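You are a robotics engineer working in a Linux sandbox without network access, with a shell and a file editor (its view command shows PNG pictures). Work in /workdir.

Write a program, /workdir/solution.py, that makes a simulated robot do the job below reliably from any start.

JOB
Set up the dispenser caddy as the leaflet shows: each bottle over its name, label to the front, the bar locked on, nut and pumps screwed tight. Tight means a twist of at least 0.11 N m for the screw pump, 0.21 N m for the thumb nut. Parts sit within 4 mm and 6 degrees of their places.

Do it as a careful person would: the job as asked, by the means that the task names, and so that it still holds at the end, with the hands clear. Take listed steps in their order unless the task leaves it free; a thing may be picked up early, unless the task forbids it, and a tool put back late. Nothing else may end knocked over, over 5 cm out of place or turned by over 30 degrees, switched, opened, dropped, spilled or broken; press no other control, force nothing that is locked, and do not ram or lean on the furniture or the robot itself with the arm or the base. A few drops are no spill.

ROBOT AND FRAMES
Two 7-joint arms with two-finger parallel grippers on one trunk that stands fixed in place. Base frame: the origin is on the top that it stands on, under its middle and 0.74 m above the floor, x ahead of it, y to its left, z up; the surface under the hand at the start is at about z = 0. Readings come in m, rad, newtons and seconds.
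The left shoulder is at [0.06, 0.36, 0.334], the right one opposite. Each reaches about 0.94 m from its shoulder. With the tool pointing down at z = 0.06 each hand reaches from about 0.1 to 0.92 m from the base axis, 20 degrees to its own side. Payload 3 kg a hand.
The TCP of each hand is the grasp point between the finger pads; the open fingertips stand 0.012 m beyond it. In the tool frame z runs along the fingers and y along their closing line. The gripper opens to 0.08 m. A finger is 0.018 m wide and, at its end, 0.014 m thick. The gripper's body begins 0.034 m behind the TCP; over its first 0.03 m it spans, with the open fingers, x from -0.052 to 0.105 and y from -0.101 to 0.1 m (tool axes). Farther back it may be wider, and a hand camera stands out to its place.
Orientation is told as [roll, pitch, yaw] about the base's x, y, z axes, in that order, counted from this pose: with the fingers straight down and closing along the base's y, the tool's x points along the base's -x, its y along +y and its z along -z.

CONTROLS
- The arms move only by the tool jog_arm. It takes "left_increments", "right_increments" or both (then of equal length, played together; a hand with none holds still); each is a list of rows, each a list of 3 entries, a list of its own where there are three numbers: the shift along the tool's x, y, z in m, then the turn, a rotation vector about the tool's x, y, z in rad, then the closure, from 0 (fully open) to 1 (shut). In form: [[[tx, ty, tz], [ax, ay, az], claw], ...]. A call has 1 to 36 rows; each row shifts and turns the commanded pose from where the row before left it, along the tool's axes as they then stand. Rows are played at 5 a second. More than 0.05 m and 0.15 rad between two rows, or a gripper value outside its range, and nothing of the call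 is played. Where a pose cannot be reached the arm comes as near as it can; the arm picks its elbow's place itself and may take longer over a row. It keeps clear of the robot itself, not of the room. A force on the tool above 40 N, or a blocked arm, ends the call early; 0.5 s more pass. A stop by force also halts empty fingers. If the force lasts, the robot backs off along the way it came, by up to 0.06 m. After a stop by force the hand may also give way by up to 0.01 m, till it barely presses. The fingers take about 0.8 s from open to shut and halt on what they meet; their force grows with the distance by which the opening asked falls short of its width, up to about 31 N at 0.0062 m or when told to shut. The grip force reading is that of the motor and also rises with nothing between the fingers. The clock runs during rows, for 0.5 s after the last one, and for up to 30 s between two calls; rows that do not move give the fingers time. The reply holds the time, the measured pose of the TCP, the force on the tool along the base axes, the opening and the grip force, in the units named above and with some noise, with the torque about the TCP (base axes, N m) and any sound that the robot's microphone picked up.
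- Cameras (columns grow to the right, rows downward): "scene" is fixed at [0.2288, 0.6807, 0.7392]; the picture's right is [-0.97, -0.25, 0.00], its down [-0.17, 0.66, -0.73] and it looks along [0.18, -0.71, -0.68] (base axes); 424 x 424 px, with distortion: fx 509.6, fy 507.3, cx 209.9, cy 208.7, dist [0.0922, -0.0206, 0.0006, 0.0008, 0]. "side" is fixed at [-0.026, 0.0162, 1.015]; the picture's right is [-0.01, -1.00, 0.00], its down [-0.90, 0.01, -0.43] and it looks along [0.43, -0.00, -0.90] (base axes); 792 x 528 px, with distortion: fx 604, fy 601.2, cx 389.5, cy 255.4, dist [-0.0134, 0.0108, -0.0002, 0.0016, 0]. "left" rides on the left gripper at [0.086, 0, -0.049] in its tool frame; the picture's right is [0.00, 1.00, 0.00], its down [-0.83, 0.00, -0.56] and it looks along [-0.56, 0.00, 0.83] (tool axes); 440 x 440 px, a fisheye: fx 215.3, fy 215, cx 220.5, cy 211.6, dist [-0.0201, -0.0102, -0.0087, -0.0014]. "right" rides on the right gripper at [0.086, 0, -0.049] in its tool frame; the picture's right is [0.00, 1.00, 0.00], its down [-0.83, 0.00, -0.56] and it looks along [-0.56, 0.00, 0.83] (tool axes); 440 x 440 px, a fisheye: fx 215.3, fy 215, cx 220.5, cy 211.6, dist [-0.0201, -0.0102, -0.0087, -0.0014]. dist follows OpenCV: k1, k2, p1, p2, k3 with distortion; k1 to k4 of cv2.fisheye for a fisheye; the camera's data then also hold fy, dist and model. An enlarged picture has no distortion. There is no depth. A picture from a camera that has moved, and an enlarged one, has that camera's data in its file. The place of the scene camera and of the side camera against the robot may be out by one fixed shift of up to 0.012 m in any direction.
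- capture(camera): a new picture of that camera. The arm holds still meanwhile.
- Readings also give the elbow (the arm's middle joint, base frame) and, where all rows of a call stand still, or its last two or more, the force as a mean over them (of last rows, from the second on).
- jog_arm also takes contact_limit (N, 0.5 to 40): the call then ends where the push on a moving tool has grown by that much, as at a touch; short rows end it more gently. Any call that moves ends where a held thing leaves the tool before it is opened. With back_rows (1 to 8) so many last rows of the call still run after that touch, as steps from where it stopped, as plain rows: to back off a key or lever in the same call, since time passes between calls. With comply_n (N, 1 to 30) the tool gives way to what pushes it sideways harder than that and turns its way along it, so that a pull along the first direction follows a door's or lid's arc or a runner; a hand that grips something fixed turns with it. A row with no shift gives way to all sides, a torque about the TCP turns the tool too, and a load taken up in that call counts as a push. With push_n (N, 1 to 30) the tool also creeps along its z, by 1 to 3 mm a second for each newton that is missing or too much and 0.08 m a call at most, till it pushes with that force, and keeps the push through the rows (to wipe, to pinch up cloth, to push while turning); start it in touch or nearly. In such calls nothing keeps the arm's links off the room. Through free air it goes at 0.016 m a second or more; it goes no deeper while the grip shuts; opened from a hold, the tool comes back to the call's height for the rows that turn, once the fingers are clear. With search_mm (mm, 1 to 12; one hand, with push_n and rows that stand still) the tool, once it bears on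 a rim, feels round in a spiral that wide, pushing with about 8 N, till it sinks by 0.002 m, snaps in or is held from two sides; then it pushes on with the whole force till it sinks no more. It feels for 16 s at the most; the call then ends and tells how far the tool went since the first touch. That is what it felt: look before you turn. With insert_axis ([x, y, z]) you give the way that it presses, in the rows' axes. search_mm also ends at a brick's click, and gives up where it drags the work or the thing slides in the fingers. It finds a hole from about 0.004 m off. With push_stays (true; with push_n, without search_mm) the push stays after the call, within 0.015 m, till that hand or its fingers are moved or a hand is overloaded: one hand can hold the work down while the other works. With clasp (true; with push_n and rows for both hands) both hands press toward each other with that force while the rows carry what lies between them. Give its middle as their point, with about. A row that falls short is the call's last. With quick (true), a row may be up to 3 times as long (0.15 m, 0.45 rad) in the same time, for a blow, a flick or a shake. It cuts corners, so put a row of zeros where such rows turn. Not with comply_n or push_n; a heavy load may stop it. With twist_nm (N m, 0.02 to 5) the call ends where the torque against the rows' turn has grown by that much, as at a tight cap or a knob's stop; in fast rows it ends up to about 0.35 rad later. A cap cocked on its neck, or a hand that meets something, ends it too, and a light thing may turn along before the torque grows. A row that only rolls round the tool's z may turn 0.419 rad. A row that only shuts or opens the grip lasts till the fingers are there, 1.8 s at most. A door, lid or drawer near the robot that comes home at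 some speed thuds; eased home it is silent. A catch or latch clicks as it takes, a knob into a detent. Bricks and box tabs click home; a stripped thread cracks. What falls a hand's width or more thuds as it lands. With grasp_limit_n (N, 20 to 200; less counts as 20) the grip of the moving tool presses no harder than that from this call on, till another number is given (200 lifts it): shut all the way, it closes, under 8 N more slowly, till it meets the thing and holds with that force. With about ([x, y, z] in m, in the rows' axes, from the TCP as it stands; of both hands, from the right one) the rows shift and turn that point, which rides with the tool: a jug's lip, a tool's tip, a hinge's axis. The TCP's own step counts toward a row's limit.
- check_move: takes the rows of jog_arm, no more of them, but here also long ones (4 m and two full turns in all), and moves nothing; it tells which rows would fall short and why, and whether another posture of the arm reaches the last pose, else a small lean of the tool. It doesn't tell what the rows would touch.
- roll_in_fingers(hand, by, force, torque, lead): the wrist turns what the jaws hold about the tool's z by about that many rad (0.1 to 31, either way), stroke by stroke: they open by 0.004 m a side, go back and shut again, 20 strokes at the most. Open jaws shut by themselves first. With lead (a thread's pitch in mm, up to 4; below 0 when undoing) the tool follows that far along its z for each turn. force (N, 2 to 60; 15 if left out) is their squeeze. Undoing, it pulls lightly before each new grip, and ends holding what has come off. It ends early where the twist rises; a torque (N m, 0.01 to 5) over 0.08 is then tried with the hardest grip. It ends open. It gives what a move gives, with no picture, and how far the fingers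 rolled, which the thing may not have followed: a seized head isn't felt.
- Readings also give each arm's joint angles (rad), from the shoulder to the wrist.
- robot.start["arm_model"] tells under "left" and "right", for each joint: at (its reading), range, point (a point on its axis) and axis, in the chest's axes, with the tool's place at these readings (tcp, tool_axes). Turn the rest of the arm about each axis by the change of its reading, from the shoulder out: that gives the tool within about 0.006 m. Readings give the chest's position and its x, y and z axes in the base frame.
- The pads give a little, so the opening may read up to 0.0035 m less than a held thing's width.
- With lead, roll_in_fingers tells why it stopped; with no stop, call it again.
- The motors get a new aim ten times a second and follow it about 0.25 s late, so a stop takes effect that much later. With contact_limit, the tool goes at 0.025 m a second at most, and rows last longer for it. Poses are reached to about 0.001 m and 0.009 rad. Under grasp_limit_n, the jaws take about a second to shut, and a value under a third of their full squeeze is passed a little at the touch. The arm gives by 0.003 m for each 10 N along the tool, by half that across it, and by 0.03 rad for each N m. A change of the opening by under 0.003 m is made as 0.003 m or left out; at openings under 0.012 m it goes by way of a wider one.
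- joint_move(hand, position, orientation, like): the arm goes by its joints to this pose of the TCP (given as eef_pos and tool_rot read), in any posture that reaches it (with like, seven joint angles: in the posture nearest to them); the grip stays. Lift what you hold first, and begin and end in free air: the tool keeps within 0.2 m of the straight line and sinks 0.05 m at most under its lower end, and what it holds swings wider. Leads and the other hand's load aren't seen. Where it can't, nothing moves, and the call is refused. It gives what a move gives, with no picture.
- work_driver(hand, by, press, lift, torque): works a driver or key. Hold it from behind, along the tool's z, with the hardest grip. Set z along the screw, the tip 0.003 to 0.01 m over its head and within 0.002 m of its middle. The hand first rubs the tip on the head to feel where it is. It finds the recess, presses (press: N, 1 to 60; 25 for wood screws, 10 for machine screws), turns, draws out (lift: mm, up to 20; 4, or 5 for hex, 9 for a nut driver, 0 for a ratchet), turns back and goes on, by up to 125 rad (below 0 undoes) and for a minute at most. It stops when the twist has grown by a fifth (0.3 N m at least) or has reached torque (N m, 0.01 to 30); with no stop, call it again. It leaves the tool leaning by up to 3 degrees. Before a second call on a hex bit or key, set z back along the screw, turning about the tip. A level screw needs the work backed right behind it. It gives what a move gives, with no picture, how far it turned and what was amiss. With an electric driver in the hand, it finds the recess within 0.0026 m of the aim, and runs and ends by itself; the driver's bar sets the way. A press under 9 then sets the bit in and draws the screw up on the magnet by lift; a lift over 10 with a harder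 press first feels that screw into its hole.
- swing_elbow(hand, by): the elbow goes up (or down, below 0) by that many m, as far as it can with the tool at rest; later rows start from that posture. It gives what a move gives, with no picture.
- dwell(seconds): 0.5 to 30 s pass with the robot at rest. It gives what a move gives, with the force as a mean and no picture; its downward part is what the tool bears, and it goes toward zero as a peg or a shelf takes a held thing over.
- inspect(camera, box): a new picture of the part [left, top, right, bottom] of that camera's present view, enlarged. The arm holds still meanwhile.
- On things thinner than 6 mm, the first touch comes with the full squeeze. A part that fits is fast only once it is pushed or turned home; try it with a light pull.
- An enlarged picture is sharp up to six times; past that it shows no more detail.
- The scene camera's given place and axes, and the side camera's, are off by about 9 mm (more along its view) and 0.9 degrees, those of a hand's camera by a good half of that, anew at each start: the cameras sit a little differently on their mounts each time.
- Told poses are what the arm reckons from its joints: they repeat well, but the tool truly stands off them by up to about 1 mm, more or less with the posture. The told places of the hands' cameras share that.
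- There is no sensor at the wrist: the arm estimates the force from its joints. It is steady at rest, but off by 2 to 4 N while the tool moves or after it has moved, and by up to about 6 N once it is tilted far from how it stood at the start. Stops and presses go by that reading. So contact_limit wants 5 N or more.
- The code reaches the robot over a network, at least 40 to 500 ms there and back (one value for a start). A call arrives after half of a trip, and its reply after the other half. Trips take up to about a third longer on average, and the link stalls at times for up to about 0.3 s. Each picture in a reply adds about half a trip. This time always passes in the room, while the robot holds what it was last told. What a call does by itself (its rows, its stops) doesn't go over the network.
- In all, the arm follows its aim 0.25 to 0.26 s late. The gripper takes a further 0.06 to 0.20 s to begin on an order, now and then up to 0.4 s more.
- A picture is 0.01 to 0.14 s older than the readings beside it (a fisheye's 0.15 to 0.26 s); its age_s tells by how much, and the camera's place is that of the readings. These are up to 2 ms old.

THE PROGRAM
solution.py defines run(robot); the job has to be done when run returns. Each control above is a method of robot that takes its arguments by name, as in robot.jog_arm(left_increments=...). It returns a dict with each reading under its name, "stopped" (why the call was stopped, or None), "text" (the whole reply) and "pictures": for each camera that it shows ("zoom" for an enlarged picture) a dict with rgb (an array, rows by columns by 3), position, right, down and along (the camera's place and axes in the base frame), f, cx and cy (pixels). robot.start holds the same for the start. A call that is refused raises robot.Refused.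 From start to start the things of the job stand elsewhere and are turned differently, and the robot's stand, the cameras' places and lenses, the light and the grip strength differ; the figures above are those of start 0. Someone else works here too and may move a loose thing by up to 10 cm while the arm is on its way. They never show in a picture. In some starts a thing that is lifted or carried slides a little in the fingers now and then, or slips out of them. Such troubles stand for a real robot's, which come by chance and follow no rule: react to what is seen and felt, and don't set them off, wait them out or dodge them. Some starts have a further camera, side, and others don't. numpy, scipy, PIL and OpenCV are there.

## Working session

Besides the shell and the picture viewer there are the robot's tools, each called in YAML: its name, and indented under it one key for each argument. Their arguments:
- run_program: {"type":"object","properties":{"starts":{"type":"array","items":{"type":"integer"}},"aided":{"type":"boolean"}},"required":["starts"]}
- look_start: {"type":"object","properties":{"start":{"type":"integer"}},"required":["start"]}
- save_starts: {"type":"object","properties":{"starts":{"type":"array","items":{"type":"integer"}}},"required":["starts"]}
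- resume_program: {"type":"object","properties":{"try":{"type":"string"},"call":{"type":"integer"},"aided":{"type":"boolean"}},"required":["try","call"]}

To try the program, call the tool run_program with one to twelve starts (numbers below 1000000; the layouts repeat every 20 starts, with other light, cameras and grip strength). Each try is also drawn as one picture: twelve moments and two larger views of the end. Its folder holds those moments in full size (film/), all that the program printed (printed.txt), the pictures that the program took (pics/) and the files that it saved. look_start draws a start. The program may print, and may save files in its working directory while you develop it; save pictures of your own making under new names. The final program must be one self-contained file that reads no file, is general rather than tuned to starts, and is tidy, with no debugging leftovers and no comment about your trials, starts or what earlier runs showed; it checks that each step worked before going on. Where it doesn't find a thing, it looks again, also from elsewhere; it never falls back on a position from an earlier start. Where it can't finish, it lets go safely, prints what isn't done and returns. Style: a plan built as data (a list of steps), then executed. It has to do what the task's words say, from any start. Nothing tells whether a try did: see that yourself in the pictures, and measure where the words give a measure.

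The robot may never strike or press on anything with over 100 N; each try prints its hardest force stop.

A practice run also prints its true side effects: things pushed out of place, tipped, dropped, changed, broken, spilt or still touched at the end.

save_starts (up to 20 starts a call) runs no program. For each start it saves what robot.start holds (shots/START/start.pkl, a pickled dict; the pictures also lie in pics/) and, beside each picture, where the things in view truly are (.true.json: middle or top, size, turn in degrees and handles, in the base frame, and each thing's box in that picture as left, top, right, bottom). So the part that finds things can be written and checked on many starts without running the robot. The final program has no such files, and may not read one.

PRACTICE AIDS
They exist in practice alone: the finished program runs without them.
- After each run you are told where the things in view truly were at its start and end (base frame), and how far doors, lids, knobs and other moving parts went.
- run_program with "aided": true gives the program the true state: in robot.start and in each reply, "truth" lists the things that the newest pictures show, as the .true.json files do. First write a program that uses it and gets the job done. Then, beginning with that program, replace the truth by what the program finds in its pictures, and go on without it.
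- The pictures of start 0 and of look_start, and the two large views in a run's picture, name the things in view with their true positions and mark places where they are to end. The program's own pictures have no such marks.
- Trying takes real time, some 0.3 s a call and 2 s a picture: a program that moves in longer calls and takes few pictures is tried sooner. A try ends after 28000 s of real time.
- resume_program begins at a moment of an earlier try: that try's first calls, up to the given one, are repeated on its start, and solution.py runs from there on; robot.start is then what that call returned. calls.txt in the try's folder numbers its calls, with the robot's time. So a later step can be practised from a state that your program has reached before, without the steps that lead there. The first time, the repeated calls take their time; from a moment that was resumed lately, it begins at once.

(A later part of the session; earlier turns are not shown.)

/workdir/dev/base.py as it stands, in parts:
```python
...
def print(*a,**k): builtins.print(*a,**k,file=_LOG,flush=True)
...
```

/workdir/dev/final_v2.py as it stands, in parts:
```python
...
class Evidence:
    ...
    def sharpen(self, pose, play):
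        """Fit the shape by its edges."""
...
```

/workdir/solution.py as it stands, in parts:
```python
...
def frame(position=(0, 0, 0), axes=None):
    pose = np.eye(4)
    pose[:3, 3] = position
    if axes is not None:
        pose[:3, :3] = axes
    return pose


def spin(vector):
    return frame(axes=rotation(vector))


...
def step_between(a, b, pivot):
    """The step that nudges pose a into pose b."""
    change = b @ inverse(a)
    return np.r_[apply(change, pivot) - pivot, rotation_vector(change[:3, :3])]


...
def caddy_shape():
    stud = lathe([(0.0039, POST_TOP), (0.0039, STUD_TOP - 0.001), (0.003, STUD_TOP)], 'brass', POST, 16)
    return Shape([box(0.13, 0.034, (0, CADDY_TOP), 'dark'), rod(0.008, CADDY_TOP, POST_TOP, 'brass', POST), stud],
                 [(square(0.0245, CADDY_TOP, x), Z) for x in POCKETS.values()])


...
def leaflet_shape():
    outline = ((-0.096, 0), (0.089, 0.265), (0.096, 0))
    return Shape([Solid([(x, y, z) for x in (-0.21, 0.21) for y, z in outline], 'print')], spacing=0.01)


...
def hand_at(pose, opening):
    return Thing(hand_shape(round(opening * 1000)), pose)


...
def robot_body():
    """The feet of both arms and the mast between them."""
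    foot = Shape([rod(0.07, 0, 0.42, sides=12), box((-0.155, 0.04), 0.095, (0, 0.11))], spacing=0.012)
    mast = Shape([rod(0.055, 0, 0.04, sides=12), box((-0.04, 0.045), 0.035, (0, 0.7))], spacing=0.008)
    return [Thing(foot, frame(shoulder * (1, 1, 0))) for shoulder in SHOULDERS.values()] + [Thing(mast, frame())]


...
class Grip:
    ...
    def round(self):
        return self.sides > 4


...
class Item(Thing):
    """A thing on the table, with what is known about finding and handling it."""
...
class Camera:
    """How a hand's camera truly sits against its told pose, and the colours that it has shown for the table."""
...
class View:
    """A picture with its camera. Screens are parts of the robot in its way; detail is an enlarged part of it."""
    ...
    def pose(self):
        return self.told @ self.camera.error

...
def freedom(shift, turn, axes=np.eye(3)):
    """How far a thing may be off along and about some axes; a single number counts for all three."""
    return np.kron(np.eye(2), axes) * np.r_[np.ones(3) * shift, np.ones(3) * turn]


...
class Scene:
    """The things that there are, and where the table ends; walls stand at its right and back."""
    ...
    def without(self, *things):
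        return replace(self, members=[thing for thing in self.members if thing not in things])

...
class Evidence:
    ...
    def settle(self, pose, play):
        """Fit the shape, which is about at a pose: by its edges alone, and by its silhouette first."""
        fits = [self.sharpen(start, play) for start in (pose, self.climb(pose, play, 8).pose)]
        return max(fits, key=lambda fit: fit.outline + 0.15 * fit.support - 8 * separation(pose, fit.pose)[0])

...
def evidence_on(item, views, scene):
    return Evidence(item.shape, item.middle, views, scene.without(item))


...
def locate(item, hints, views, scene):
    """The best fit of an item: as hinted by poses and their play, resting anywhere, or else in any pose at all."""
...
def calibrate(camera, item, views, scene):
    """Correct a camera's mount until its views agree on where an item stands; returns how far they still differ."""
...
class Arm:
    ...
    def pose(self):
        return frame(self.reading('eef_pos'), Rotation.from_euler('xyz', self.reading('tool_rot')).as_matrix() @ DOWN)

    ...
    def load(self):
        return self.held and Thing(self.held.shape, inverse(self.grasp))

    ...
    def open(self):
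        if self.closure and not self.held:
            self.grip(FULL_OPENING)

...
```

```bash
cd /workdir && ls -d */060_* 060_* 2>/dev/null; D=$(ls -d */060_*206* 060_*206* 2>/dev/null | head -1); ls $D; cat $D/printed.txt; ls $D/pics | head -80; head -c 1500 $D/calls.txt; cat dev/t18.py
```

```text
runs/060_start200
runs/060_start201
runs/060_start202
runs/060_start203
runs/060_start204
runs/060_start205
runs/060_start206
runs/060_start207
runs/060_start208
runs/060_start209
runs/060_start210
runs/060_start211
calls.txt
film
film.png
pics
printed.txt
solution.py
trouble: the views of the left camera do not agree
trouble: the views of the left camera do not agree
done: find the things on the table
done: stand the shampoo over its name, label to the front
done: stand the conditioner over its name, label to the front
done: stand the body wash over its name, label to the front
done: lay the bar over the necks and the stud
done: screw the nut tight
done: screw a pump tight on the shampoo
done: screw a pump tight on the conditioner
done: screw a pump tight on the body wash
done: check the finished caddy
000_left.json
000_left.png
000_right.json
000_right.png
000_scene.json
000_scene.png
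000_side.json
000_side.png
007_left.json
007_left.png
010_left.json
010_left.png
016_right.json
016_right.png
020_right.json
020_right.png
028_right.json
028_right.png
029_zoom.json
029_zoom.png
036_right.json
036_right.png
037_zoom.json
037_zoom.png
044_right.json
044_right.png
045_zoom.json
045_zoom.png
052_right.json
052_right.png
053_zoom.json
053_zoom.png
060_right.json
060_right.png
061_zoom.json
061_zoom.png
074_left.json
074_left.png
075_zoom.json
075_zoom.png
082_left.json
082_left.png
083_zoom.json
083_zoom.png
090_left.json
090_left.png
091_zoom.json
091_zoom.png
098_left.json
098_left.png
099_zoom.json
099_zoom.png
1005_left.json
1005_left.png
1006_zoom.json
1006_zoom.png
1010_left.json
1010_left.png
1011_zoom.json
1011_zoom.png
1018_left.json
1018_left.png
1019_zoom.json
1019_zoom.png
1030_left.json
1030_left.png
1031_zoom.json
1031_zoom.png
1039_left.json
1039_left.png
1040_zoom.json
1040_zoom.png
1051_left.json
1051_left.png
1052_zoom.json
1052_zoom.png
1059_left.json
1059_left.png
1060_zoom.json
1060_zoom.png
1 1.9 s jog_arm
2 3.1 s jog_arm
3 4.7 s joint_move
4 6.3 s joint_move
5 7.6 s dwell
6 7.7 s capture
7 9.8 s joint_move
8 11.0 s dwell
9 11.1 s capture
10 12.9 s joint_move
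11 14.9 s joint_move
12 16.6 s joint_move
13 17.9 s dwell
14 18.0 s capture
15 19.9 s joint_move
16 21.1 s dwell
17 21.2 s capture
18 51.4 s check_move
19 53.3 s joint_move
20 55.2 s joint_move
21 56.2 s jog_arm
22 57.4 s dwell
23 57.5 s capture
24 57.7 s inspect
25 58.2 s check_move
26 59.2 s jog_arm
27 62.4 s joint_move
28 63.4 s jog_arm
29 64.6 s dwell
30 64.7 s capture
31 64.9 s inspect
32 65.4 s check_move
33 66.4 s jog_arm
34 73.2 s joint_move
35 74.3 s jog_arm
36 75.5 s dwell
37 75.6 s capture
38 75.8 s inspect
39 76.2 s check_move
40 77.2 s jog_arm
41 80.2 s joint_move
42 81.0 s jog_arm
43 82.3 s dwell
44 82.4 s capture
45 82.6 s inspect
46 83.0 s check_move
47 83.9 s jog_arm
48 86.7 s joint_move
49 87.5 s jog_arm
50 88.8 s dwell
51 88.9 s capture
52 89.1 s inspect
53 99.5 s jog_arm
54 101.4 s joint_move
55 103.6 s joint_move
56 103.8 s check_move
57 105.5 s joint_move
58 107.2 s joint_move
59 108.8 s joint_move
60 109.8 s jog_arm
61 111.1 s dwell
62 111.2 s capture
63 111.4 s inspect
64 111.9 s check_move
65 112.9 s jog_arm
66 116.0 s joint_move
67 117.1 s jog_arm
68 118.3 s dwell
69 118.4 s capture
70 118.6 s inspect
71 119.0 s check_move
72 120.1 s jog_arm
73 126.9 s joint_move
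74 127.9 s jog_arm
75 129.1 s dwell
76 129.2 s capture
77 129.4 s inspect
78 129.8 s check_move
79 130.8 s jog_arm
80 13"""t18.py RUN... : redo every two-view 'locate nut' of these runs (with the recorded pose as the former one, and lost)"""
import sys,re; sys.path.insert(0,'/workdir/dev')
import bench,t6
from bench import *
g=vars(t6); P=None
for name in sys.argv[1:]:
    run='/workdir/runs/'+name
    calls=[int(l[1:5]) for l in open(run+'/log.txt') if 'locate nut v2' in l and os.path.exists(f'{run}/state_{int(l[1:5])}.pkl')]
    if not calls: continue
    V,M=views_of(run,min(calls)-16,max(calls)+1)
    if P is None: P=harness.instrument(g,harness.Replay(run+'/calls.pkl',0),False,'/dev/null')
    for c in calls:
        S=pickle.load(open(f'{run}/state_{c}.pkl','rb'))
        for s,(e,t) in zip(('left','right'),S['cams']): M[s].error,M[s].table=e,t
        views=[v for v in V if v.i<=c][-2:]
        for v in views:
            if v.truth: P.note('x',{},dict(truth=v.truth,pictures={'a':1}))
        for lost in (0,1):
            j=g['Job'](P); j.rest.pose=S['rest']; j.scene.left,j.scene.right,j.scene.back=S['table']
            for i,p in zip(j.all,S['poses']): i.pose=p
            for i,o in S['fitted']: j.fit_in(j.all[i],o)
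            old=j.nut.pose; t0=time.time()
            if lost:
                if old[2,3]>.05: continue
                j.nut.pose=None
            j.take_stock(views,[j.nut],.001,j.nut)
            f=j.nut.pose is not None and g['evidence_on'](j.nut,views,j.scene)
            print(name,c,lost,g['err'](j.nut),'bore',f and round(float(f.bore(j.nut.pose)),2),f'{time.time()-t0:.0f}s',flush=True)
```

```bash
cd /workdir && cat src/d_find.py | sed -n 1,300p
```

```text
# ---------------------------------------------------------- finding things


def freedom(shift, turn, axes=np.eye(3)):
    """How far a thing may be off along and about some axes; a single number counts for all three."""
    return np.kron(np.eye(2), axes) * np.r_[np.ones(3) * shift, np.ones(3) * turn]


RESTING = freedom((0.005, 0.005, 0), (0, 0, 0.15))
LOOSE = freedom(0.005, 0.15)
SEATED = freedom((0.0007, 0.0007, 0), (0, 0, 0.02))
THREADED = freedom((0.0007, 0.0007, 0.003), (0, 0, 0.2))


@dataclass
class Scene:
    """The things that there are, and where the table ends; walls stand at its right and back."""
    members: list
    left: float = 0.85
    right: float = -0.85
    back: float = 0.78

    @property
    def things(self):
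        return [thing for thing in self.members if thing.pose is not None]

    def without(self, *things):
        return replace(self, members=[thing for thing in self.members if thing not in things])

    def on_table(self, points, margin=0.0):
        x, y = points[..., 0], points[..., 1]
        return (x > margin - 0.04) & (x < self.back - margin) & (y > self.right + margin) & (y < self.left - margin)

    def touches(self, shape, pose):
        """The share of a shape's surface that is in or at other things."""
        points = apply(pose, shape.skin)
        distances = [thing.shape.distance(apply(inverse(thing.pose), points)) for thing in self.things]
        return np.mean(np.min(distances, 0) < 0.004)

    def ground(self, point):
        """The height of what lies under a point."""
        return max(point[2] - min(thing.entry(point, -Z[None], 0)[0] for thing in self.things), 0)

    def find_sides(self, views):
        xs, ys = np.arange(0.2, 0.45, 0.004), np.arange(-0.85, 0.85, 0.004)
        grid = np.stack(np.meshgrid(xs, ys, 0, indexing='ij'), -1)[:, :, 0]
        votes = np.zeros(grid.shape[:2])
        for view in views:
            seen = view.sees(grid.reshape(-1, 3), self.things).reshape(votes.shape)
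            votes += seen * (sample(view.materials['table'], view.project(grid)) - 0.55)
        across = np.cumsum(votes.sum(0))
        self.right, self.left = ys[across.argmin()], ys[across.argmax()]


@dataclass
class Fit:
    pose: np.ndarray = None
    score: float = 0.0      # what the picture gains by the thing
    support: float = -1.0   # the same per area: from 1 down to -1, where its place is plainly empty
    match: float = 0.0      # the share of its silhouette that has the right colour
    area: float = 0.0       # about how much of it the views show
    outline: float = 0.0    # the share of its outline that lies on edges
    information: np.ndarray = None

    @property
    def merit(self):
        return (max(self.score, 0) + 1e-4 * self.good) * (0.2 + self.outline)

    @property
    def fair(self):
        """Enough to believe in a thing wherever it turns up."""
        return self.support > 0.1 and self.match > 0.42 and self.outline > 0.33

    @property
    def present(self):
        """Enough to believe in a thing that was expected here."""
        return self.fair or self.outline > 0.38 and self.match * self.outline > 0.22

    @property
    def good(self):
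        return self.support > -0.15 and self.match > 0.65 and self.outline > 0.52


class Evidence:
    """What some views say about a shape near a place."""

    def __init__(self, shape, centre, views, scene, reach=0.03):
        self.shape, self.centre, self.views, self.scene = shape, centre, views, scene
        size = 96 if shape.radius < 0.08 else 176
        self.windows = [Window(view, scene, shape.colours, centre, shape.radius + reach, size) for view in views]

    def rate(self, pose):
        score, right, area = np.sum([window.tally(self.shape, pose) for window in self.windows], 0)
        return Fit(pose, score, score / (area + 5e-5), (right + 3e-5) / (area + 5e-5), area)

    def climb(self, pose, play, rounds=14):
        """Improve a silhouette by random steps that shrink; the columns of play span the first steps."""
        random, best = np.random.default_rng(0), self.rate(pose)
        for scale in np.geomspace(1, 0.1, rounds):
            for step in scale * random.normal(size=(16, 6)) * (random.random((16, 6)) < 0.6) @ play.T:
                trial = self.rate(nudged(best.pose, step, apply(best.pose, self.shape.middle)))
                best = trial if trial.score > best.score else best
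        return best

    def bore(self, pose):
        """From -1 to 1: whether a dark bore shows in the underside of a turned shape; 0 where no view faces that."""
        votes = []
        for view in (view.detail for view in self.views if view.detail):
            points = apply(pose, np.vstack([ring(0.002, 0), ring(0.007, 0)]))
            if pose[:3, 2] @ unit(pose[:3, 3] - view.eye) > 0.3 and view.sees(points, self.scene.things).all():
                inner, outer = sample(view.smooth, view.project(points)[None]).reshape(2, -1).mean(1)
                votes.append(np.clip((outer - inner) / 0.15 - 1, -1, 1))
        return np.mean(votes or 0)

    def creases(self, pose):
        """The share of the shape's inner edges that the enlarged views show."""
        seen = [edge_hits(view.detail, Thing(self.shape, pose), self.scene) for view in self.views if view.detail]
        return np.concatenate([[0]] + [hits[~outline] for hits, outline in seen]).mean()

    def sharpen(self, pose, play):
        """Fit the shape by its edges."""
        thing = Thing(self.shape, pose)
        outline, information = fit_edges(thing, self.views, self.scene, play)
        if self.shape.turned:
            thing.pose = frame(thing.pose[:3, 3], rotation(turn_onto(pose[:3, 2], thing.pose[:3, 2])) @ pose[:3, :3])
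            outline += 0.15 * self.bore(thing.pose)
        return replace(self.rate(thing.pose), outline=outline, information=information)

    def settle(self, pose, play):
        """Fit the shape, which is about at a pose: by its edges alone, and by its silhouette first."""
        fits = [self.sharpen(start, play) for start in (pose, self.climb(pose, play, 8).pose)]
        return max(fits, key=lambda fit: fit.outline + 0.15 * fit.support - 8 * separation(pose, fit.pose)[0])

    def tumble(self, fit, rests):
        """A turned shape has much the same outline however it rests: see which way its inner edges bear out."""
        middle, fits = apply(fit.pose, self.shape.middle), [fit]
        ground = self.scene.ground(middle + 0.005 * Z)
        for pose in (spin(yaw * Z) @ rest for rest in rests for yaw in angles(1 if abs(rest[2, 2]) > 0.99 else 16)):
            pose = shifted(pose, (middle - apply(pose, self.shape.middle)) * (1, 1, 0) + ground * Z)
            fits.append(self.sharpen(self.sharpen(pose, RESTING).pose, RESTING))
        return max(fits, key=lambda fit: fit.merit * (0.5 + self.creases(fit.pose)))

    def slide(self, fit):
        """A long shape fits fairly well when it is off lengthwise: see whether it fits better elsewhere on its line."""
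        if self.shape.radius < 0.08 or fit.outline > 0.75 or abs(fit.pose[2, 2]) < 0.99:
            return fit
        trials = [self.rate(fit.pose @ frame(side * x * X)) for x in np.arange(0.012, 0.11, 0.012) for side in (-1, 1)]
        other = self.settle(max(trials, key=lambda trial: trial.score).pose, RESTING)
        return other if other.outline > fit.outline + 0.06 and other.score > fit.score else fit

    def follow(self, pose, plays):
        """Fit the shape with the least of some ever wider plays that it needs."""
        def merit(fit):
            return fit.outline + 0.15 * fit.match - 8 * separation(pose, fit.pose)[0]

        best = self.sharpen(pose, plays[0])
        for play in plays[1:]:
            if best.outline < 0.75:
                wider = self.settle(pose, play)
                best = wider if merit(wider) > merit(best) + 0.05 else best
        return self.slide(best) if plays[-1] is RESTING else best


def evidence_on(item, views, scene):
    return Evidence(item.shape, item.middle, views, scene.without(item))


def best_of(item, poses, views, scene, play):
    """The fits of the most promising of some poses of an item, and of its twins."""
    known, rated, near_by = [], [], 0.01 + 0.3 * item.shape.radius
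    for pose in poses:
        middle = apply(pose, item.shape.middle)
        near = [evidence for evidence in known if np.linalg.norm(evidence.centre - middle) < near_by]
        if not near and len(known) < 6:
            known.append(Evidence(item.shape, middle, views, scene, near_by + 0.025))
            near = known[-1:]
        if near:
            rated.append((near[0].rate(pose), near[0]))
    if not rated:
        return []
    rated.sort(key=lambda pair: -pair[0].score)
    as_given = [evidence.sharpen(fit.pose, play) for fit, evidence in rated[:2]]
    for keep, rounds in ((12, 4), (3, 12)):
        rated = [(evidence.climb(fit.pose, play, rounds), evidence) for fit, evidence in rated[:keep]]
        rated.sort(key=lambda pair: -pair[0].score)
    best, evidence = rated[0]
    twins = [best.pose @ twin for twin in item.twins]
    twins = [evidence.climb(pose, play, 4) for pose in twins if lowest(item.shape, pose) > -0.008]
    fits = [evidence.settle(fit.pose, play) for fit in [best] + sorted(twins, key=lambda fit: -fit.score)[:3]]
    if play is RESTING:
        fits.append(evidence.slide(max(fits, key=lambda fit: fit.merit)))
    return as_given + fits


def locate(item, hints, views, scene):
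    """The best fit of an item: as hinted by poses and their play, resting anywhere, or else in any pose at all."""
    def searches():
        yield from hints
        yield seeds(item.shape, item.rests, views, scene), RESTING
        if item.grips:
            yield seeds(item.shape, [], views, scene), LOOSE

    best = Fit()
    for poses, play in searches():
        for fit in best_of(item, poses, views, scene, play):
            doubted = play is LOOSE and (fit.outline < best.outline + 0.05 or lowest(item.shape, fit.pose) < -0.002)
            if fit.merit > best.merit and not doubted and scene.touches(item.shape, fit.pose) < 0.85:
                best = fit
        if best.good:
            break
    if item.grips and best.pose is not None:
        middle = apply(best.pose, item.shape.middle)
        evidence = Evidence(item.shape, middle, views, scene)
        if item.shape.turned and middle[2] < 0.05:
            best = evidence.tumble(best, item.rests)
        free = evidence.settle(best.pose, LOOSE)
        if (free.outline > best.outline + 0.08 and lowest(item.shape, free.pose) > -0.002
                and np.dot(separation(free.pose, best.pose), (1, 0.03)) > 0.003
                and scene.touches(item.shape, free.pose)):
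            return free
    return best


BLANK, LETTERED = 0.007, 0.016


def label_faces(bottle):
    """For each face of a bottle: a grid of points where a label would be, and the way that the face looks."""
    grid = np.stack(np.meshgrid(np.arange(*LABEL[0], 0.0004), -BOTTLE_HALF, np.arange(*LABEL[1], 0.0004)), -1)[0]
    return [(apply(bottle.pose @ turn, grid), -(bottle.pose @ turn)[:3, 1]) for turn in bottle.same]


def lettering(face, view, scene):
    """How strongly a face shows level lines of print, or None where the view does not show it well."""
    grid, outward = face
    seen = view.detail.sees(grid[::4, ::4].reshape(-1, 3), scene.things)
    if seen.mean() < 0.97 or outward @ unit(view.eye - grid.mean((0, 1))) < 0.3:
        return None
    bands = np.log(sample(view.detail.rgb.mean(2), view.detail.project(grid)) + 20).mean(0)
    for _ in range(2):
        bands = bands - gaussian_filter1d(bands, 7)
    return np.abs(gaussian_filter1d(bands, 2)[6:-6]).mean()


def read_label(bottle, views, scene):
    """Turn a bottle's pose so that its front is the labelled face; returns whether that face is known."""
    patterns = []
    for face in label_faces(bottle):
        seen = [value for value in (lettering(face, view, scene) for view in views) if value is not None]
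        patterns.append(max(seen, default=(BLANK + LETTERED) / 2))
    bottle.pose = bottle.pose @ bottle.same[np.argmax(patterns)]
    return sum(value > LETTERED for value in patterns) == 1 or sum(value > BLANK for value in patterns) == 1


def calibrate(camera, item, views, scene):
    """Correct a camera's mount until its views agree on where an item stands; returns how far they still differ."""
    def unpack(values):
        return nudged(frame(), values[:6], 0 * Z), nudged(start, np.r_[values[6:8], 0, 0, 0, values[8]], start[:3, 3])

    def misfits(values):
        error, pose = unpack(values)
        return [step_between(pose, told @ error @ seen, apply(pose, item.shape.middle)) for told, seen, _ in sightings]

    def residuals(values):
        weighted = [weight @ misfit for (_, _, weight), misfit in zip(sightings, misfits(values))]
        return np.concatenate(weighted + [values[:6] / np.repeat((0.005, 0.01), 3)])

    for play in [RESTING] + [freedom(0.004, 0.02)] * 3 + [freedom(0.002, 0.015)] * 2:
        start, sightings = item.pose, []
        for view in views:
            fit = evidence_on(item, [view], scene).settle(start, play)
            doubt = np.linalg.inv(fit.information + np.eye(6)) + np.diag(np.repeat((0.0005, 0.003), 3) ** 2)
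            if play is RESTING:
                doubt += np.diag(np.repeat((0.002, 0.03), 3) ** 2)
            sightings.append((view.told, inverse(view.pose) @ fit.pose, np.linalg.inv(np.linalg.cholesky(doubt))))
        values = least_squares(residuals, np.zeros(9), x_scale=0.01, loss='soft_l1').x
        camera.error, item.pose = unpack(values)
    return max(np.linalg.norm(misfit[:3]) for misfit in misfits(values))
```

```bash
cd /workdir && grep -n "^class View" -B30 -A75 src/c_vision.py | sed -n 1,170p; grep -n "def look" -A28 src/e_arm.py; cat runs/060_start206/pics/074_left.json; echo; cat runs/060_start206/pics/075_zoom.json; ls runs/060_start206/pics | grep -E '^[0-9]{3}_.*json' | head -90 | tr '\n' ' '
```

```text
17-
18-def classify(colours):
19-    """For each material, how likely each colour belongs to it."""
20-    colours, distances = colours / COLOUR_SPREAD, []
21-    for line in PALETTE.values():
22-        line, pieces = np.array(line, np.float32) / COLOUR_SPREAD, []
23-        for a, b in zip(line, line[1:]):
24-            share = np.clip((colours - a) @ (b - a) / ((b - a) @ (b - a)), 0, 1)
25-            pieces.append(np.linalg.norm(colours - a - share[..., None] * (b - a), axis=-1))
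26-        distances.append(np.min(pieces, 0))
27-    odds = np.exp(-2 * (distances - np.min(distances, 0)))
28-    likely = dict(zip(PALETTE, odds / odds.sum(0)))
29-    likely['brown'] = likely['brown'] + 0.8 * likely['wood']
30-    likely['pale'] = likely['white'] + 0.87 * likely['table']
31-    likely['print'] = 1 - likely['table']
32-    return likely
33-
34-
35-def sample(image, pixels):
36-    pixels = pixels.astype(np.float32)
37-    return cv2.remap(image, pixels[..., 0], pixels[..., 1], cv2.INTER_LINEAR, borderMode=cv2.BORDER_REPLICATE)
38-
39-
40-class Camera:
41-    """How a hand's camera truly sits against its told pose, and the colours that it has shown for the table."""
42-
43-    def __init__(self):
44-        self.error, self.table = np.eye(4), []
45-
46-
47:class View:
48-    """A picture with its camera. Screens are parts of the robot in its way; detail is an enlarged part of it."""
49-
50-    def __init__(self, picture, camera, screens):
51-        self.rgb = np.asarray(picture['rgb'], np.float32)
52-        axes = np.c_[picture['right'], picture['down'], picture['along']]
53-        self.told = frame(picture['position'], Rotation.from_matrix(axes).as_matrix())
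54-        self.focal = np.array([picture['f'], picture.get('fy', picture['f'])], float)
55-        self.centre = np.array([picture['cx'], picture['cy']], float)
56-        self.size = np.array(self.rgb.shape[1::-1])
57-        self.fisheye = picture['dist'] if picture.get('model') == 'fisheye' else None
58-        self.camera, self.screens, self.detail = camera, screens, None
59-
60-    @property
61-    def pose(self):
62-        return self.told @ self.camera.error
63-
64-    @property
65-    def eye(self):
66-        return self.pose[:3, 3]
67-
68-    @cached_property
69-    def smooth(self):
70-        return cv2.GaussianBlur(np.log(self.rgb + 30), (0, 0), 0.7)
71-
72-    @cached_property
73-    def materials(self):
74-        logs = np.log(cv2.GaussianBlur(self.rgb, (0, 0), 0.7) + 6)
75-        colours = np.dstack([logs[..., 0] - logs[..., 1], logs[..., 2] - logs[..., 1], logs.mean(2)])
76-        points = TABLE_POINTS[self.sees(TABLE_POINTS)]
77-        if len(points) > 500:
78-            table = sample(colours, self.project(points)[None])[0]
79-            alike = np.abs(table[:, :2] - np.median(table[:, :2], 0)).sum(1)
80-            self.camera.table.append(np.median(table[alike <= np.median(alike)], 0))
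81-        return classify(colours - np.median(self.camera.table, 0))
82-
83-    def pixels(self, local):
84-        """Pixels of points in the camera's frame."""
85-        off = np.hypot(local[..., 0], local[..., 1]) + 1e-12
86-        if self.fisheye is None:
87-            bent = off / np.maximum(local[..., 2], 1e-4)
88-        else:
89-            angle = np.minimum(np.arctan2(off, local[..., 2]), 1.3)
90-            bent = angle * (1 + sum(k * angle ** (2 * i + 2) for i, k in enumerate(self.fisheye)))
91-        return self.centre + self.focal * local[..., :2] * (bent / off)[..., None]
92-
93-    def project(self, points):
94-        return self.pixels(apply(inverse(self.pose), points))
95-
96-    def shows(self, pixels):
97-        inside = ((pixels >= 3) & (pixels <= self.size - 4)).all(-1)
98-        if self.fisheye is not None:
99-            inside &= np.linalg.norm(pixels - self.centre, axis=-1) < self.size[0] / 2 - 5
100-        return inside
101-
102-    def sees(self, points, things=()):
103-        """Which points are in the picture and behind neither these things nor the robot."""
104-        return (self.shows(self.project(points)) & unhidden(self.eye, points, things)
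105-                & unhidden(self.eye, points, self.screens, 0.001))
106-
107-
108-# ------------------------------------------------------------- silhouettes
109-
110-
111-class Window:
112-    """A small pinhole picture of a ball of space: what each pixel gains if a new thing explains it.
113-
114-    A pixel gains 1 where it has the new thing's colour and nothing known accounts for that, and
115-    loses 1 where it shows the table or a known thing that the new thing would have to hide.
116-    """
117-
118-    def __init__(self, view, scene, colours, centre=None, radius=np.inf, size=112):
119-        axes, half = view.pose[:3, :3], 1.55
120-        distance = 0.4 if centre is None else np.linalg.norm(centre - view.eye)
121-        if distance > 1.3 * radius:
122-            forward = unit(centre - view.eye)
366:    def look(self, points=None):
367-        """A view of the hand's camera, with the part around some points enlarged."""
368-        self.rig.call('dwell', seconds=0.6)
369-        self.follow_load()
370-        picture = self.rig.call('capture', camera=self.side)['pictures'][self.side]
371-        view = View(picture, self.camera, [thing for arm in self.rig.arms.values() for thing in arm.body()])
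372-        if points is not None:
373-            pixels = np.clip(view.project(points), 0, view.size)
374-            half = int(np.clip(np.ptp(pixels, axis=0).max() / 2 + 12, 37, 150))
375-            centre = np.clip((pixels.min(0) + pixels.max(0)) / 2, half, view.size - half).astype(int)
376-            zoom = self.rig.call('inspect', camera=self.side, box=np.r_[centre - half, centre + half].tolist())
377-            view.detail = View(zoom['pictures']['zoom'], self.camera, view.screens)
378-        return view
379-
380-
{"position": [0.3757, 0.1563, 0.2137], "right": [1.0, -0.0058, 0.0022], "down": [-0.0056, -0.6945, 0.7194], "along": [-0.0027, -0.7195, -0.6946], "f": 215.3, "cx": 220.5, "cy": 211.6, "fy": 215.0, "dist": [-0.0201, -0.0102, -0.0087, -0.0014], "model": "fisheye", "age_s": 0.157}
{"position": [0.3757, 0.1563, 0.2137], "right": [1.0, -0.0058, 0.0022], "down": [-0.0056, -0.6945, 0.7194], "along": [-0.0027, -0.7194, -0.6946], "f": 219.2, "cx": 267.8, "cy": 294.8, "age_s": 0.18}000_left.json 000_right.json 000_scene.json 000_side.json 007_left.json 010_left.json 016_right.json 020_right.json 028_right.json 029_zoom.json 036_right.json 037_zoom.json 044_right.json 045_zoom.json 052_right.json 053_zoom.json 060_right.json 061_zoom.json 074_left.json 075_zoom.json 082_left.json 083_zoom.json 090_left.json 091_zoom.json 098_left.json 099_zoom.json 106_left.json 107_zoom.json 113_left.json 117_left.json 122_right.json 126_right.json 133_right.json 134_zoom.json 141_right.json 142_zoom.json 149_right.json 150_zoom.json 156_right.json 157_zoom.json 164_right.json 165_zoom.json 176_left.json 177_zoom.json 184_left.json 185_zoom.json 191_left.json 192_zoom.json 199_left.json 200_zoom.json 206_left.json 207_zoom.json 213_left.json 216_left.json 221_right.json 225_right.json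 232_right.json 233_zoom.json 239_right.json 240_zoom.json 247_right.json 248_zoom.json 254_right.json 255_zoom.json 261_right.json 262_zoom.json 273_left.json 274_zoom.json 280_left.json 281_zoom.json 288_left.json 289_zoom.json 295_left.json 296_zoom.json 302_left.json 303_zoom.json 308_left.json 309_zoom.json 314_left.json 315_zoom.json 325_right.json 326_zoom.json 337_right.json 338_zoom.json 341_right.json 342_zoom.json 357_right.json 358_zoom.json 362_right.json 363_zoom.json 
```

```bash
cd /workdir && cat > dev/t19.py <<'EOF'
"""t19.py RUN : redo the calibrations of a run from its pics (no robot screens but the own hand)"""
import sys, json, glob, os, re, importlib.util
import numpy as np
from PIL import Image
spec = importlib.util.spec_from_file_location('sol', sys.argv[2] if len(sys.argv) > 2 else '/workdir/solution.py')
S = importlib.util.module_from_spec(spec); sys.modules['sol'] = S; spec.loader.exec_module(S)
run = '/workdir/runs/' + sys.argv[1]
files = sorted(glob.glob(run + '/pics/*.json'), key=lambda f: int(os.path.basename(f).split('_')[0]))
files = [f for f in files if not os.path.basename(f).startswith('000') and 'true' not in f][:80]
cams = {'left': S.Camera(), 'right': S.Camera()}
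views = []
for f in files:
    p = json.load(open(f)); p['rgb'] = np.array(Image.open(f[:-5] + '.png').convert('RGB'))
    n, kind = os.path.basename(f)[:-5].split('_')
    if kind == 'zoom':
        views[-1].detail = S.View(p, views[-1].camera, views[-1].screens)
    else:
        v = S.View(p, cams[kind], [])
        axes = v.told[:3, :3] @ np.array([[0, 1, 0], [-.83, 0, -.56], [-.56, 0, .83]])
        axes = S.Rotation.from_matrix(axes).as_matrix()
        v.screens = [S.hand_at(S.frame(v.told[:3, 3] - axes @ S.CAMERA, axes), 0.08)]
        v.n, v.side = int(n), kind
        views.append(v)
i = 0
while i + 14 <= len(views) and all(v.detail is None for v in views[i:i + 4]):
    for c in cams.values(): c.error = S.frame()
    leaflet = S.Item(S.leaflet_shape(), name='leaflet', twins=[S.spin(S.HALF * S.Z)])
    caddy = S.Item(S.caddy_shape(), name='caddy', twins=[S.spin(S.HALF * S.Z)])
    scene = S.Scene(S.robot_body() + [leaflet, caddy])
    for it in (leaflet, caddy):
        it.pose = S.locate(it, [], views[i:i + 4], scene.without(it)).pose
    for k in (4, 9):
        close = views[i + k:i + k + 5]
        r = S.calibrate(close[0].camera, caddy, close, S.Scene(S.robot_body() + [leaflet]))
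        e = S.step_between(S.frame(), close[0].camera.error, 0 * S.Z)
        print(close[0].side, [v.n for v in close], 'misfit mm', round(1000 * r, 2), 'err', np.round(1000 * e, 1), 'caddy', np.round(caddy.pose[:3, 3], 4))
        for v in close:
            fit = S.evidence_on(caddy, [v], scene).settle(caddy.pose, S.freedom(0.002, 0.015))
            print('    ', v.n, np.round(1000 * S.step_between(caddy.pose, fit.pose, caddy.middle), 1), round(fit.outline, 2), np.round(v.eye, 2))
    i += 14
EOF
cd dev && OMP_NUM_THREADS=1 timeout 500 python3 t19.py 060_start206
```

```text
right [28, 36, 44, 52, 60] misfit mm 0.97 err [ 3.6 -0.5 -7.9  0.2  0.  -8.1] caddy [ 0.3754 -0.0009  0.    ]
     28 [ 0.1  0.3 -0.1  0.9  2.   1.9] 0.8 [ 0.37 -0.17  0.22]
     36 [-0.4 -0.   0.4  0.3  0.6 -0.2] 0.88 [0.53 0.05 0.22]
     44 [ 0.1  0.7 -0.6 -2.5 -6.6 -4.2] 0.87 [0.23 0.06 0.22]
     52 [-0.  -0.4 -0.1 -1.7  0.3  0.7] 0.91 [ 0.3  -0.09  0.26]
     60 [ 0.2 -0.2  0.2 -1.4  0.4 -0.7] 0.85 [ 0.45 -0.09  0.26]
left [74, 82, 90, 98, 106] misfit mm 6.28 err [ 1.4  5.   9.6 17.8 11.8 -1.5] caddy [ 0.3738 -0.0058  0.    ]
     74 [-0.4 -0.5  1.4 -4.8  5.6  3.2] 0.7 [0.38 0.15 0.21]
     82 [ -1.   -0.7   1.2 -12.2  13.8   0.7] 0.43 [ 0.51 -0.06  0.21]
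     90 [  1.   -1.4   3.9 -10.4 -10.9 -11.3] 0.74 [ 0.24 -0.06  0.21]
     98 [ -0.7   0.1   0.7 -19.9  -8.6  -0.2] 0.65 [0.31 0.07 0.25]
     106 [ 1.6  1.6  1.6 -9.2  8.5 -2.1] 0.55 [0.44 0.07 0.25]
right [133, 141, 149, 156, 164] misfit mm 0.95 err [ 3.4 -0.2 -7.8  0.8  0.2 -7.7] caddy [ 0.3755 -0.0008  0.    ]
     133 [0.1 0.2 0.  0.5 2.7 2.2] 0.81 [ 0.37 -0.17  0.22]
     141 [-0.4 -0.   0.6  1.1  1.9 -1.1] 0.87 [0.53 0.05 0.22]
     149 [ 0.2  0.7 -0.7 -2.1 -7.3 -4.1] 0.87 [0.23 0.06 0.22]
     156 [-0.1 -0.3 -0.3 -1.9  0.8  1. ] 0.91 [ 0.3  -0.09  0.26]
     164 [ 0.5 -0.2  0.4 -1.6  0.6 -0.9] 0.85 [ 0.45 -0.09  0.26]
left [176, 184, 191, 199, 206] misfit mm 7.68 err [ 1.2  5.2  2.7 13.8  2.   1.5] caddy [ 0.371  -0.0042  0.    ]
     176 [ 0.4  0.6  2.2 -8.5 12.6 -0.7] 0.62 [0.38 0.15 0.21]
     184 [  7.8  -1.7   1.1 -16.4  -7.6   6.1] 0.48 [ 0.52 -0.06  0.21]
     191 [-1.  -2.6 -0.2 -5.3 -3.6 -6.7] 0.36 [ 0.23 -0.06  0.21]
     199 [-0.9 -2.   0.1 -6.5  6.5 -3.9] 0.54 [0.31 0.07 0.25]
     206 [-2.1 -0.5 -2.1 -9.8  0.3  3.1] 0.53 [0.45 0.07 0.25]
right [232, 239, 247, 254, 261] misfit mm 0.85 err [ 3.3 -0.2 -7.9  0.8  0.7 -8.1] caddy [ 0.3755 -0.0008  0.    ]
     232 [-0.1  0.1  0.1  0.5  2.9  2. ] 0.8 [ 0.37 -0.17  0.22]
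     239 [-0.1  0.2  0.7 -0.5  2.4 -0.3] 0.87 [0.53 0.05 0.22]
     247 [ 0.2  0.4 -0.7 -2.2 -6.2 -4.1] 0.87 [0.23 0.06 0.22]
     254 [ 0.1 -0.4 -0.3 -1.6  1.1  0.7] 0.9 [ 0.3  -0.08  0.26]
     261 [ 0.4 -0.1  0.2 -1.6  1.9  0.1] 0.85 [ 0.45 -0.09  0.26]
left [273, 280, 288, 295, 302] misfit mm 3.62 err [2.1 1.9 4.9 5.2 9.4 0.8] caddy [ 0.3749 -0.0078  0.    ]
     273 [-0.1  0.9  2.8 -4.4  5.3 -1.2] 0.64 [0.38 0.15 0.21]
     280 [  0.9  -1.1  -1.7  -6.1 -14.7   3.5] 0.45 [ 0.52 -0.06  0.21]
     288 [ -0.3   0.2   2.9 -15.3  -5.3 -11.8] 0.56 [ 0.23 -0.06  0.21]
     295 [ -2.5   1.8  -0.6 -11.   -2.7  -1.6] 0.59 [0.31 0.07 0.25]
     302 [ -0.1  -0.2  -0.4 -18.7   8.5   4.2] 0.53 [0.45 0.07 0.25]
```

```bash
cd /workdir && nproc && ls runs | sed 's/_start.*//' | sort | uniq -c | tail -30 | tr '\n' ' '; cat > dev/t20.py <<'EOF'
"""t20.py VARIANT RUN... : calibration benchmark"""
import sys, json, glob, os, re, importlib.util, time, pickle
import numpy as np
from PIL import Image
from scipy.optimize import least_squares
spec = importlib.util.spec_from_file_location('sol', os.environ.get('SOL', '/workdir/dev/final_v2.py'))
S = importlib.util.module_from_spec(spec); sys.modules['sol'] = S; spec.loader.exec_module(S)

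def load(name):
    run = '/workdir/runs/' + name
    files = sorted(glob.glob(run + '/pics/*.json'), key=lambda f: int(os.path.basename(f).split('_')[0]))
    files = [f for f in files if not os.path.basename(f).startswith('000') and 'true' not in f][:80]
    cams = {'left': S.Camera(), 'right': S.Camera()}
    views = []
    for f in files:
        p = json.load(open(f)); p['rgb'] = np.array(Image.open(f[:-5] + '.png').convert('RGB'))
        n, kind = os.path.basename(f)[:-5].split('_')
        if kind == 'zoom':
            views[-1].detail = S.View(p, views[-1].camera, views[-1].screens)
        else:
            v = S.View(p, cams[kind], [])
            axes = v.told[:3, :3] @ np.array([[0, 1, 0], [-.83, 0, -.56], [-.56, 0, .83]])
            axes = S.Rotation.from_matrix(axes).as_matrix()
            v.screens = [S.hand_at(S.frame(v.told[:3, 3] - axes @ S.CAMERA, axes), 0.08)]
            v.n, v.side = int(n), kind
            views.append(v)
    return views, cams

def sets(name):
    views, cams = load(name)
    i = 0
    while i + 14 <= len(views) and all(v.detail is None for v in views[i:i + 4]) and all(v.detail for v in views[i+4:i + 14]):
        for c in cams.values(): c.error = S.frame()
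        leaflet = S.Item(S.leaflet_shape(), name='leaflet', twins=[S.spin(S.HALF * S.Z)])
        caddy = S.Item(S.caddy_shape(), name='caddy', twins=[S.spin(S.HALF * S.Z)])
        scene = S.Scene(S.robot_body() + [leaflet, caddy])
        cache = f'/tmp/cal_{name}_{i}.pkl'
        if os.path.exists(cache):
            leaflet.pose, caddy.pose = pickle.load(open(cache, 'rb'))
            for v in views[i:i + 4]: v.materials
        else:
            for it in (leaflet, caddy):
                it.pose = S.locate(it, [], views[i:i + 4], scene.without(it)).pose
            pickle.dump((leaflet.pose, caddy.pose), open(cache, 'wb'))
        for k in (4, 9):
            yield views[i + k:i + k + 5], caddy, S.Scene(S.robot_body() + [leaflet])
        i += 14

if __name__ == '__main__':
    variant = sys.argv[1]
    if variant != 'old':
        exec(open(f'/workdir/dev/cal_{variant}.py').read(), vars(S))
    for name in sys.argv[2:]:
        for close, caddy, scene in sets(name):
            t0 = time.process_time()
            r = S.calibrate(close[0].camera, caddy, close, scene)
            dt = time.process_time() - t0
            e = S.step_between(S.frame(), close[0].camera.error, 0 * S.Z)
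            o = [S.evidence_on(caddy, [v], scene).sharpen(caddy.pose, S.freedom(0.0003, 0.002)).outline for v in close]
            print(name, close[0].side[0], close[0].n, f'misfit {1000*r:.2f} outline {np.mean(o):.2f} {min(o):.2f}', 'err', np.round(1000 * e, 1), 'caddy', np.round(1000*caddy.pose[:2, 3], 1), f'{dt:.0f}s', flush=True)
EOF
cd dev; export OMP_NUM_THREADS=1; ls ../runs | grep -E '^(047|060|057|056|051|049)_' > /tmp/runs.txt; wc -l /tmp/runs.txt; time (cat /tmp/runs.txt | timeout 570 xargs -P $(nproc) -n 2 python3 t20.py old > /tmp/cal_old.txt 2>&1); sort -k5 -n /tmp/cal_old.txt | tail -20; wc -l /tmp/cal_old.txt
```

```text
2
      6 031       1 032       1 033       1 034       1 035       8 036       1 037       1 038       1 039       1 040       1 041       1 042       1 043       8 044       1 045       1 046      10 047       1 048      12 049       1 050      12 051       1 052       1 053       1 054       1 055      12 056      12 057       1 058       1 059      12 060 70 /tmp/runs.txt
047_start64 r 30 misfit 0.87 outline 0.83 0.79 err [-0.1 -2.5 -4.1 -3.2 -6.  -5.7] caddy [326.4  63.5] 7s
047_start64 l 74 misfit 0.88 outline 0.85 0.81 err [ 1.5  2.4 -4.4  4.2  0.1  2.5] caddy [327.1  64.4] 7s
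047_start79 r 33 misfit 0.88 outline 0.86 0.84 err [ 0.2  6.8 -6.  11.9  2.1 -6.7] caddy [349.6 -18.9] 6s
051_start114 l 72 misfit 0.94 outline 0.85 0.82 err [ 1.7  1.7 -1.1  3.7  1.  -3.6] caddy [385.5  40.2] 7s
047_start71 r 35 misfit 0.95 outline 0.85 0.81 err [-0.8  1.   9.5 -1.4  1.5 -2.2] caddy [341.6  26.7] 6s
047_start61 l 74 misfit 0.98 outline 0.83 0.81 err [ -2.5  -0.2 -13.   -3.7   5.5   1.7] caddy [357.6  76.1] 6s
047_start71 l 81 misfit 0.99 outline 0.85 0.82 err [-4.5  2.5  5.9  4.4  5.2  2.6] caddy [341.2  26.7] 6s
047_start73 l 74 misfit 0.99 outline 0.82 0.76 err [ 0.1  0.9 -2.3  2.8 -1.1 -2.2] caddy [400.    4.7] 7s
049_start104 r 29 misfit 0.99 outline 0.86 0.80 err [-1.5 -2.9 -0.7 18.3 -5.2 -0.2] caddy [326.1  64.9] 6s
047_start70 l 78 misfit 1.05 outline 0.86 0.84 err [-0.7 -6.  -8.3  6.5  7.1  1.5] caddy [361.2 131.4] 6s
049_start67 r 30 misfit 1.05 outline 0.85 0.81 err [  2.9  -1.9 -11.1   6.1   3.9  -0.3] caddy [341.2 -55. ] 7s
049_start84 l 81 misfit 1.07 outline 0.81 0.76 err [-1.8 -2.9 -2.4 -7.2  2.1  6.4] caddy [327.4  63.6] 7s
049_start80 r 31 misfit 1.12 outline 0.84 0.81 err [ 1.7  1.3  3.1 -2.8 -1.2  5.7] caddy [432.4  70.6] 7s
049_start84 r 34 misfit 1.12 outline 0.86 0.82 err [-3.4 -2.6 13.5  3.4 -0.7  1.6] caddy [326.9  64.7] 7s
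049_start90 l 74 misfit 1.13 outline 0.88 0.85 err [-0.6 -0.4  6.6  0.9  2.   2.5] caddy [360.8 131.7] 6s
049_start97 r 33 misfit 1.15 outline 0.80 0.76 err [ -2.4  -7.4  -1.9 -13.6   0.7   2.3] caddy [393.8 111.6] 7s
049_start104 l 73 misfit 1.28 outline 0.76 0.72 err [-0.9  5.2  0.5  6.4  5.2  7.1] caddy [326.5  63.6] 6s
049_start100 l 73 misfit 1.72 outline 0.86 0.83 err [ 1.1  2.8 -9.8  5.2  1.5  2.1] caddy [432.5  70.9] 6s
049_start110 l 81 misfit 1.85 outline 0.87 0.85 err [-5.1  4.3 -2.2 -0.1  7.1  1.5] caddy [360.9 131.5] 6s
049_start100 r 31 misfit 2.06 outline 0.86 0.81 err [ 2.3 -1.1  6.4  2.4 -1.9 -2.2] caddy [432.3  70.9] 6s
44 /tmp/cal_old.txt
real	9m30.014s
user	8m34.083s
sys	0m8.984s
```

```bash
cd /workdir/dev; export OMP_NUM_THREADS=1; pkill -f t20.py; sed -n '/^def fit_edges/,/^def seeds/p' ../src/c_vision.py | head -120; cat > /tmp/x.py <<'EOF'
import sys; sys.path.insert(0,'/workdir/dev')
from t20 import *
for close, caddy, scene in sets('060_start206'):
    if close[0].side == 'right':
        S.calibrate(close[0].camera, caddy, close, scene); continue
    p0 = caddy.pose
    for v in close:
        ev = S.evidence_on(caddy, [v], scene)
        for play in (S.RESTING, S.freedom(0.004, 0.02), S.freedom(0.008, 0.03)):
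            f = ev.settle(p0, play)
            print(v.n, np.round(1000*S.step_between(p0, f.pose, caddy.middle),1), round(f.outline,2), round(f.support,2), end=' | ')
        print()
    for k in range(3):
        r = S.calibrate(close[0].camera, caddy, close, scene)
        o = [S.evidence_on(caddy, [v], scene).sharpen(caddy.pose, S.freedom(0.0003, 0.002)).outline for v in close]
        print(round(1000*r,2), np.round(1000*S.step_between(S.frame(), close[0].camera.error, 0*S.Z),1), np.round(o,2), caddy.pose[:2,3])
    break
EOF
timeout 500 python3 /tmp/x.py
```

```text
def fit_edges(thing, views, scene, freedom):
    """Move a thing within its freedom onto the edges in the views.

    Returns the share of its outline that was found, and the information on its six coordinates.
    """
    start, views = thing.pose, views + [view.detail for view in views if view.detail]
    scan_edges(thing, views, scene, freedom)
    for reach, crease_weight in ((3, 0), (2.5, 0.3), (2, 0.3), (2, 0.3)):
        information, pull, found = np.zeros((6, 6)), np.zeros(6), [np.zeros(3)]
        for view in views:
            pixels, normals, outline, jacobian = visible_edges(view, thing, scene)
            if len(pixels) > 2:
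                variance = 5 * (1 + np.sum((MODEL_ERROR * jacobian[:, :3]) ** 2, 1))
                offsets, contrast = edges_across(view, pixels, normals, reach)
                merit = contrast / (contrast + 0.1) * np.exp(-0.7 * (offsets / reach) ** 2)
                likeliest = np.arange(len(pixels)), merit.argmax(1)
                offset, clear = offsets[likeliest], clarity(contrast[likeliest])
                weight = clear * np.where(outline, 1, crease_weight) / (1 + (2 * offset / reach) ** 2) ** 2 / variance
                information += jacobian.T @ (jacobian * weight[:, None])
                pull += jacobian.T @ (weight * offset)
                found.append((clear * np.exp(-0.5 * (offset / 1.2) ** 2))[outline])
        drift = np.linalg.pinv(freedom) @ step_between(start, thing.pose, apply(start, thing.shape.middle))
        step = freedom @ np.linalg.solve(freedom.T @ information @ freedom + np.eye(6), freedom.T @ pull - drift)
        thing.pose = nudged(thing.pose, step, thing.middle)
    return np.concatenate(found).mean(), information


74 [-6.6 -1.4  0.   0.   0.  18.3] 0.51 0.84 | 74 [-5.4  0.1  7.4 -7.2 13.3 12.5] 0.69 0.79 | 74 [ -5.5   1.    7.3 -14.2  13.7  13. ] 0.68 0.78 | 
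82 [ 5.7 -5.2  0.   0.   0.  16.3] 0.47 0.68 | 82 [  1.3  -6.   -9.6 -10.1  50.7   9.8] 0.58 0.73 | 82 [ 0.3 -9.4 -7.4 10.  -9.9 10.4] 0.62 0.71 | 
90 [ 0.5  0.7  0.   0.   0.  13.6] 0.48 0.39 | 90 [ -1.3   1.1   1.8   2.3 -14.5  12.1] 0.5 0.37 | 90 [ -1.6   1.3   1.5   3.8 -21.3  10.8] 0.51 0.37 | 
98 [-8.4 -5.5  0.   0.   0.  13.5] 0.53 0.84 | 98 [-12.8   4.7   4.3 -26.6 -17.6  10.8] 0.53 0.84 | 98 [-11.4   1.5  17.6 -14.1  -8.   10.8] 0.91 0.76 | 
106 [-5.5 -0.9  0.   0.   0.  14.1] 0.52 0.71 | 106 [-5.9 -0.8 -1.  -9.1  0.6 17.9] 0.53 0.72 | 106 [  2.3  12.   18.3 -14.1   5.8  16.6] 0.83 0.58 | 
6.28 [ 1.4  5.   9.6 17.8 11.8 -1.5] [0.68 0.31 0.34 0.6  0.48] [ 0.37381503 -0.00580203]
1.06 [ 6.9  1.8 20.2 10.9  1.6  0.9] [0.84 0.9  0.88 0.91 0.81] [ 0.37606701 -0.00156526]
1.06 [ 6.9  1.9 20.2 11.   1.5  0.9] [0.84 0.9  0.88 0.91 0.81] [ 0.37606987 -0.00156564]
```

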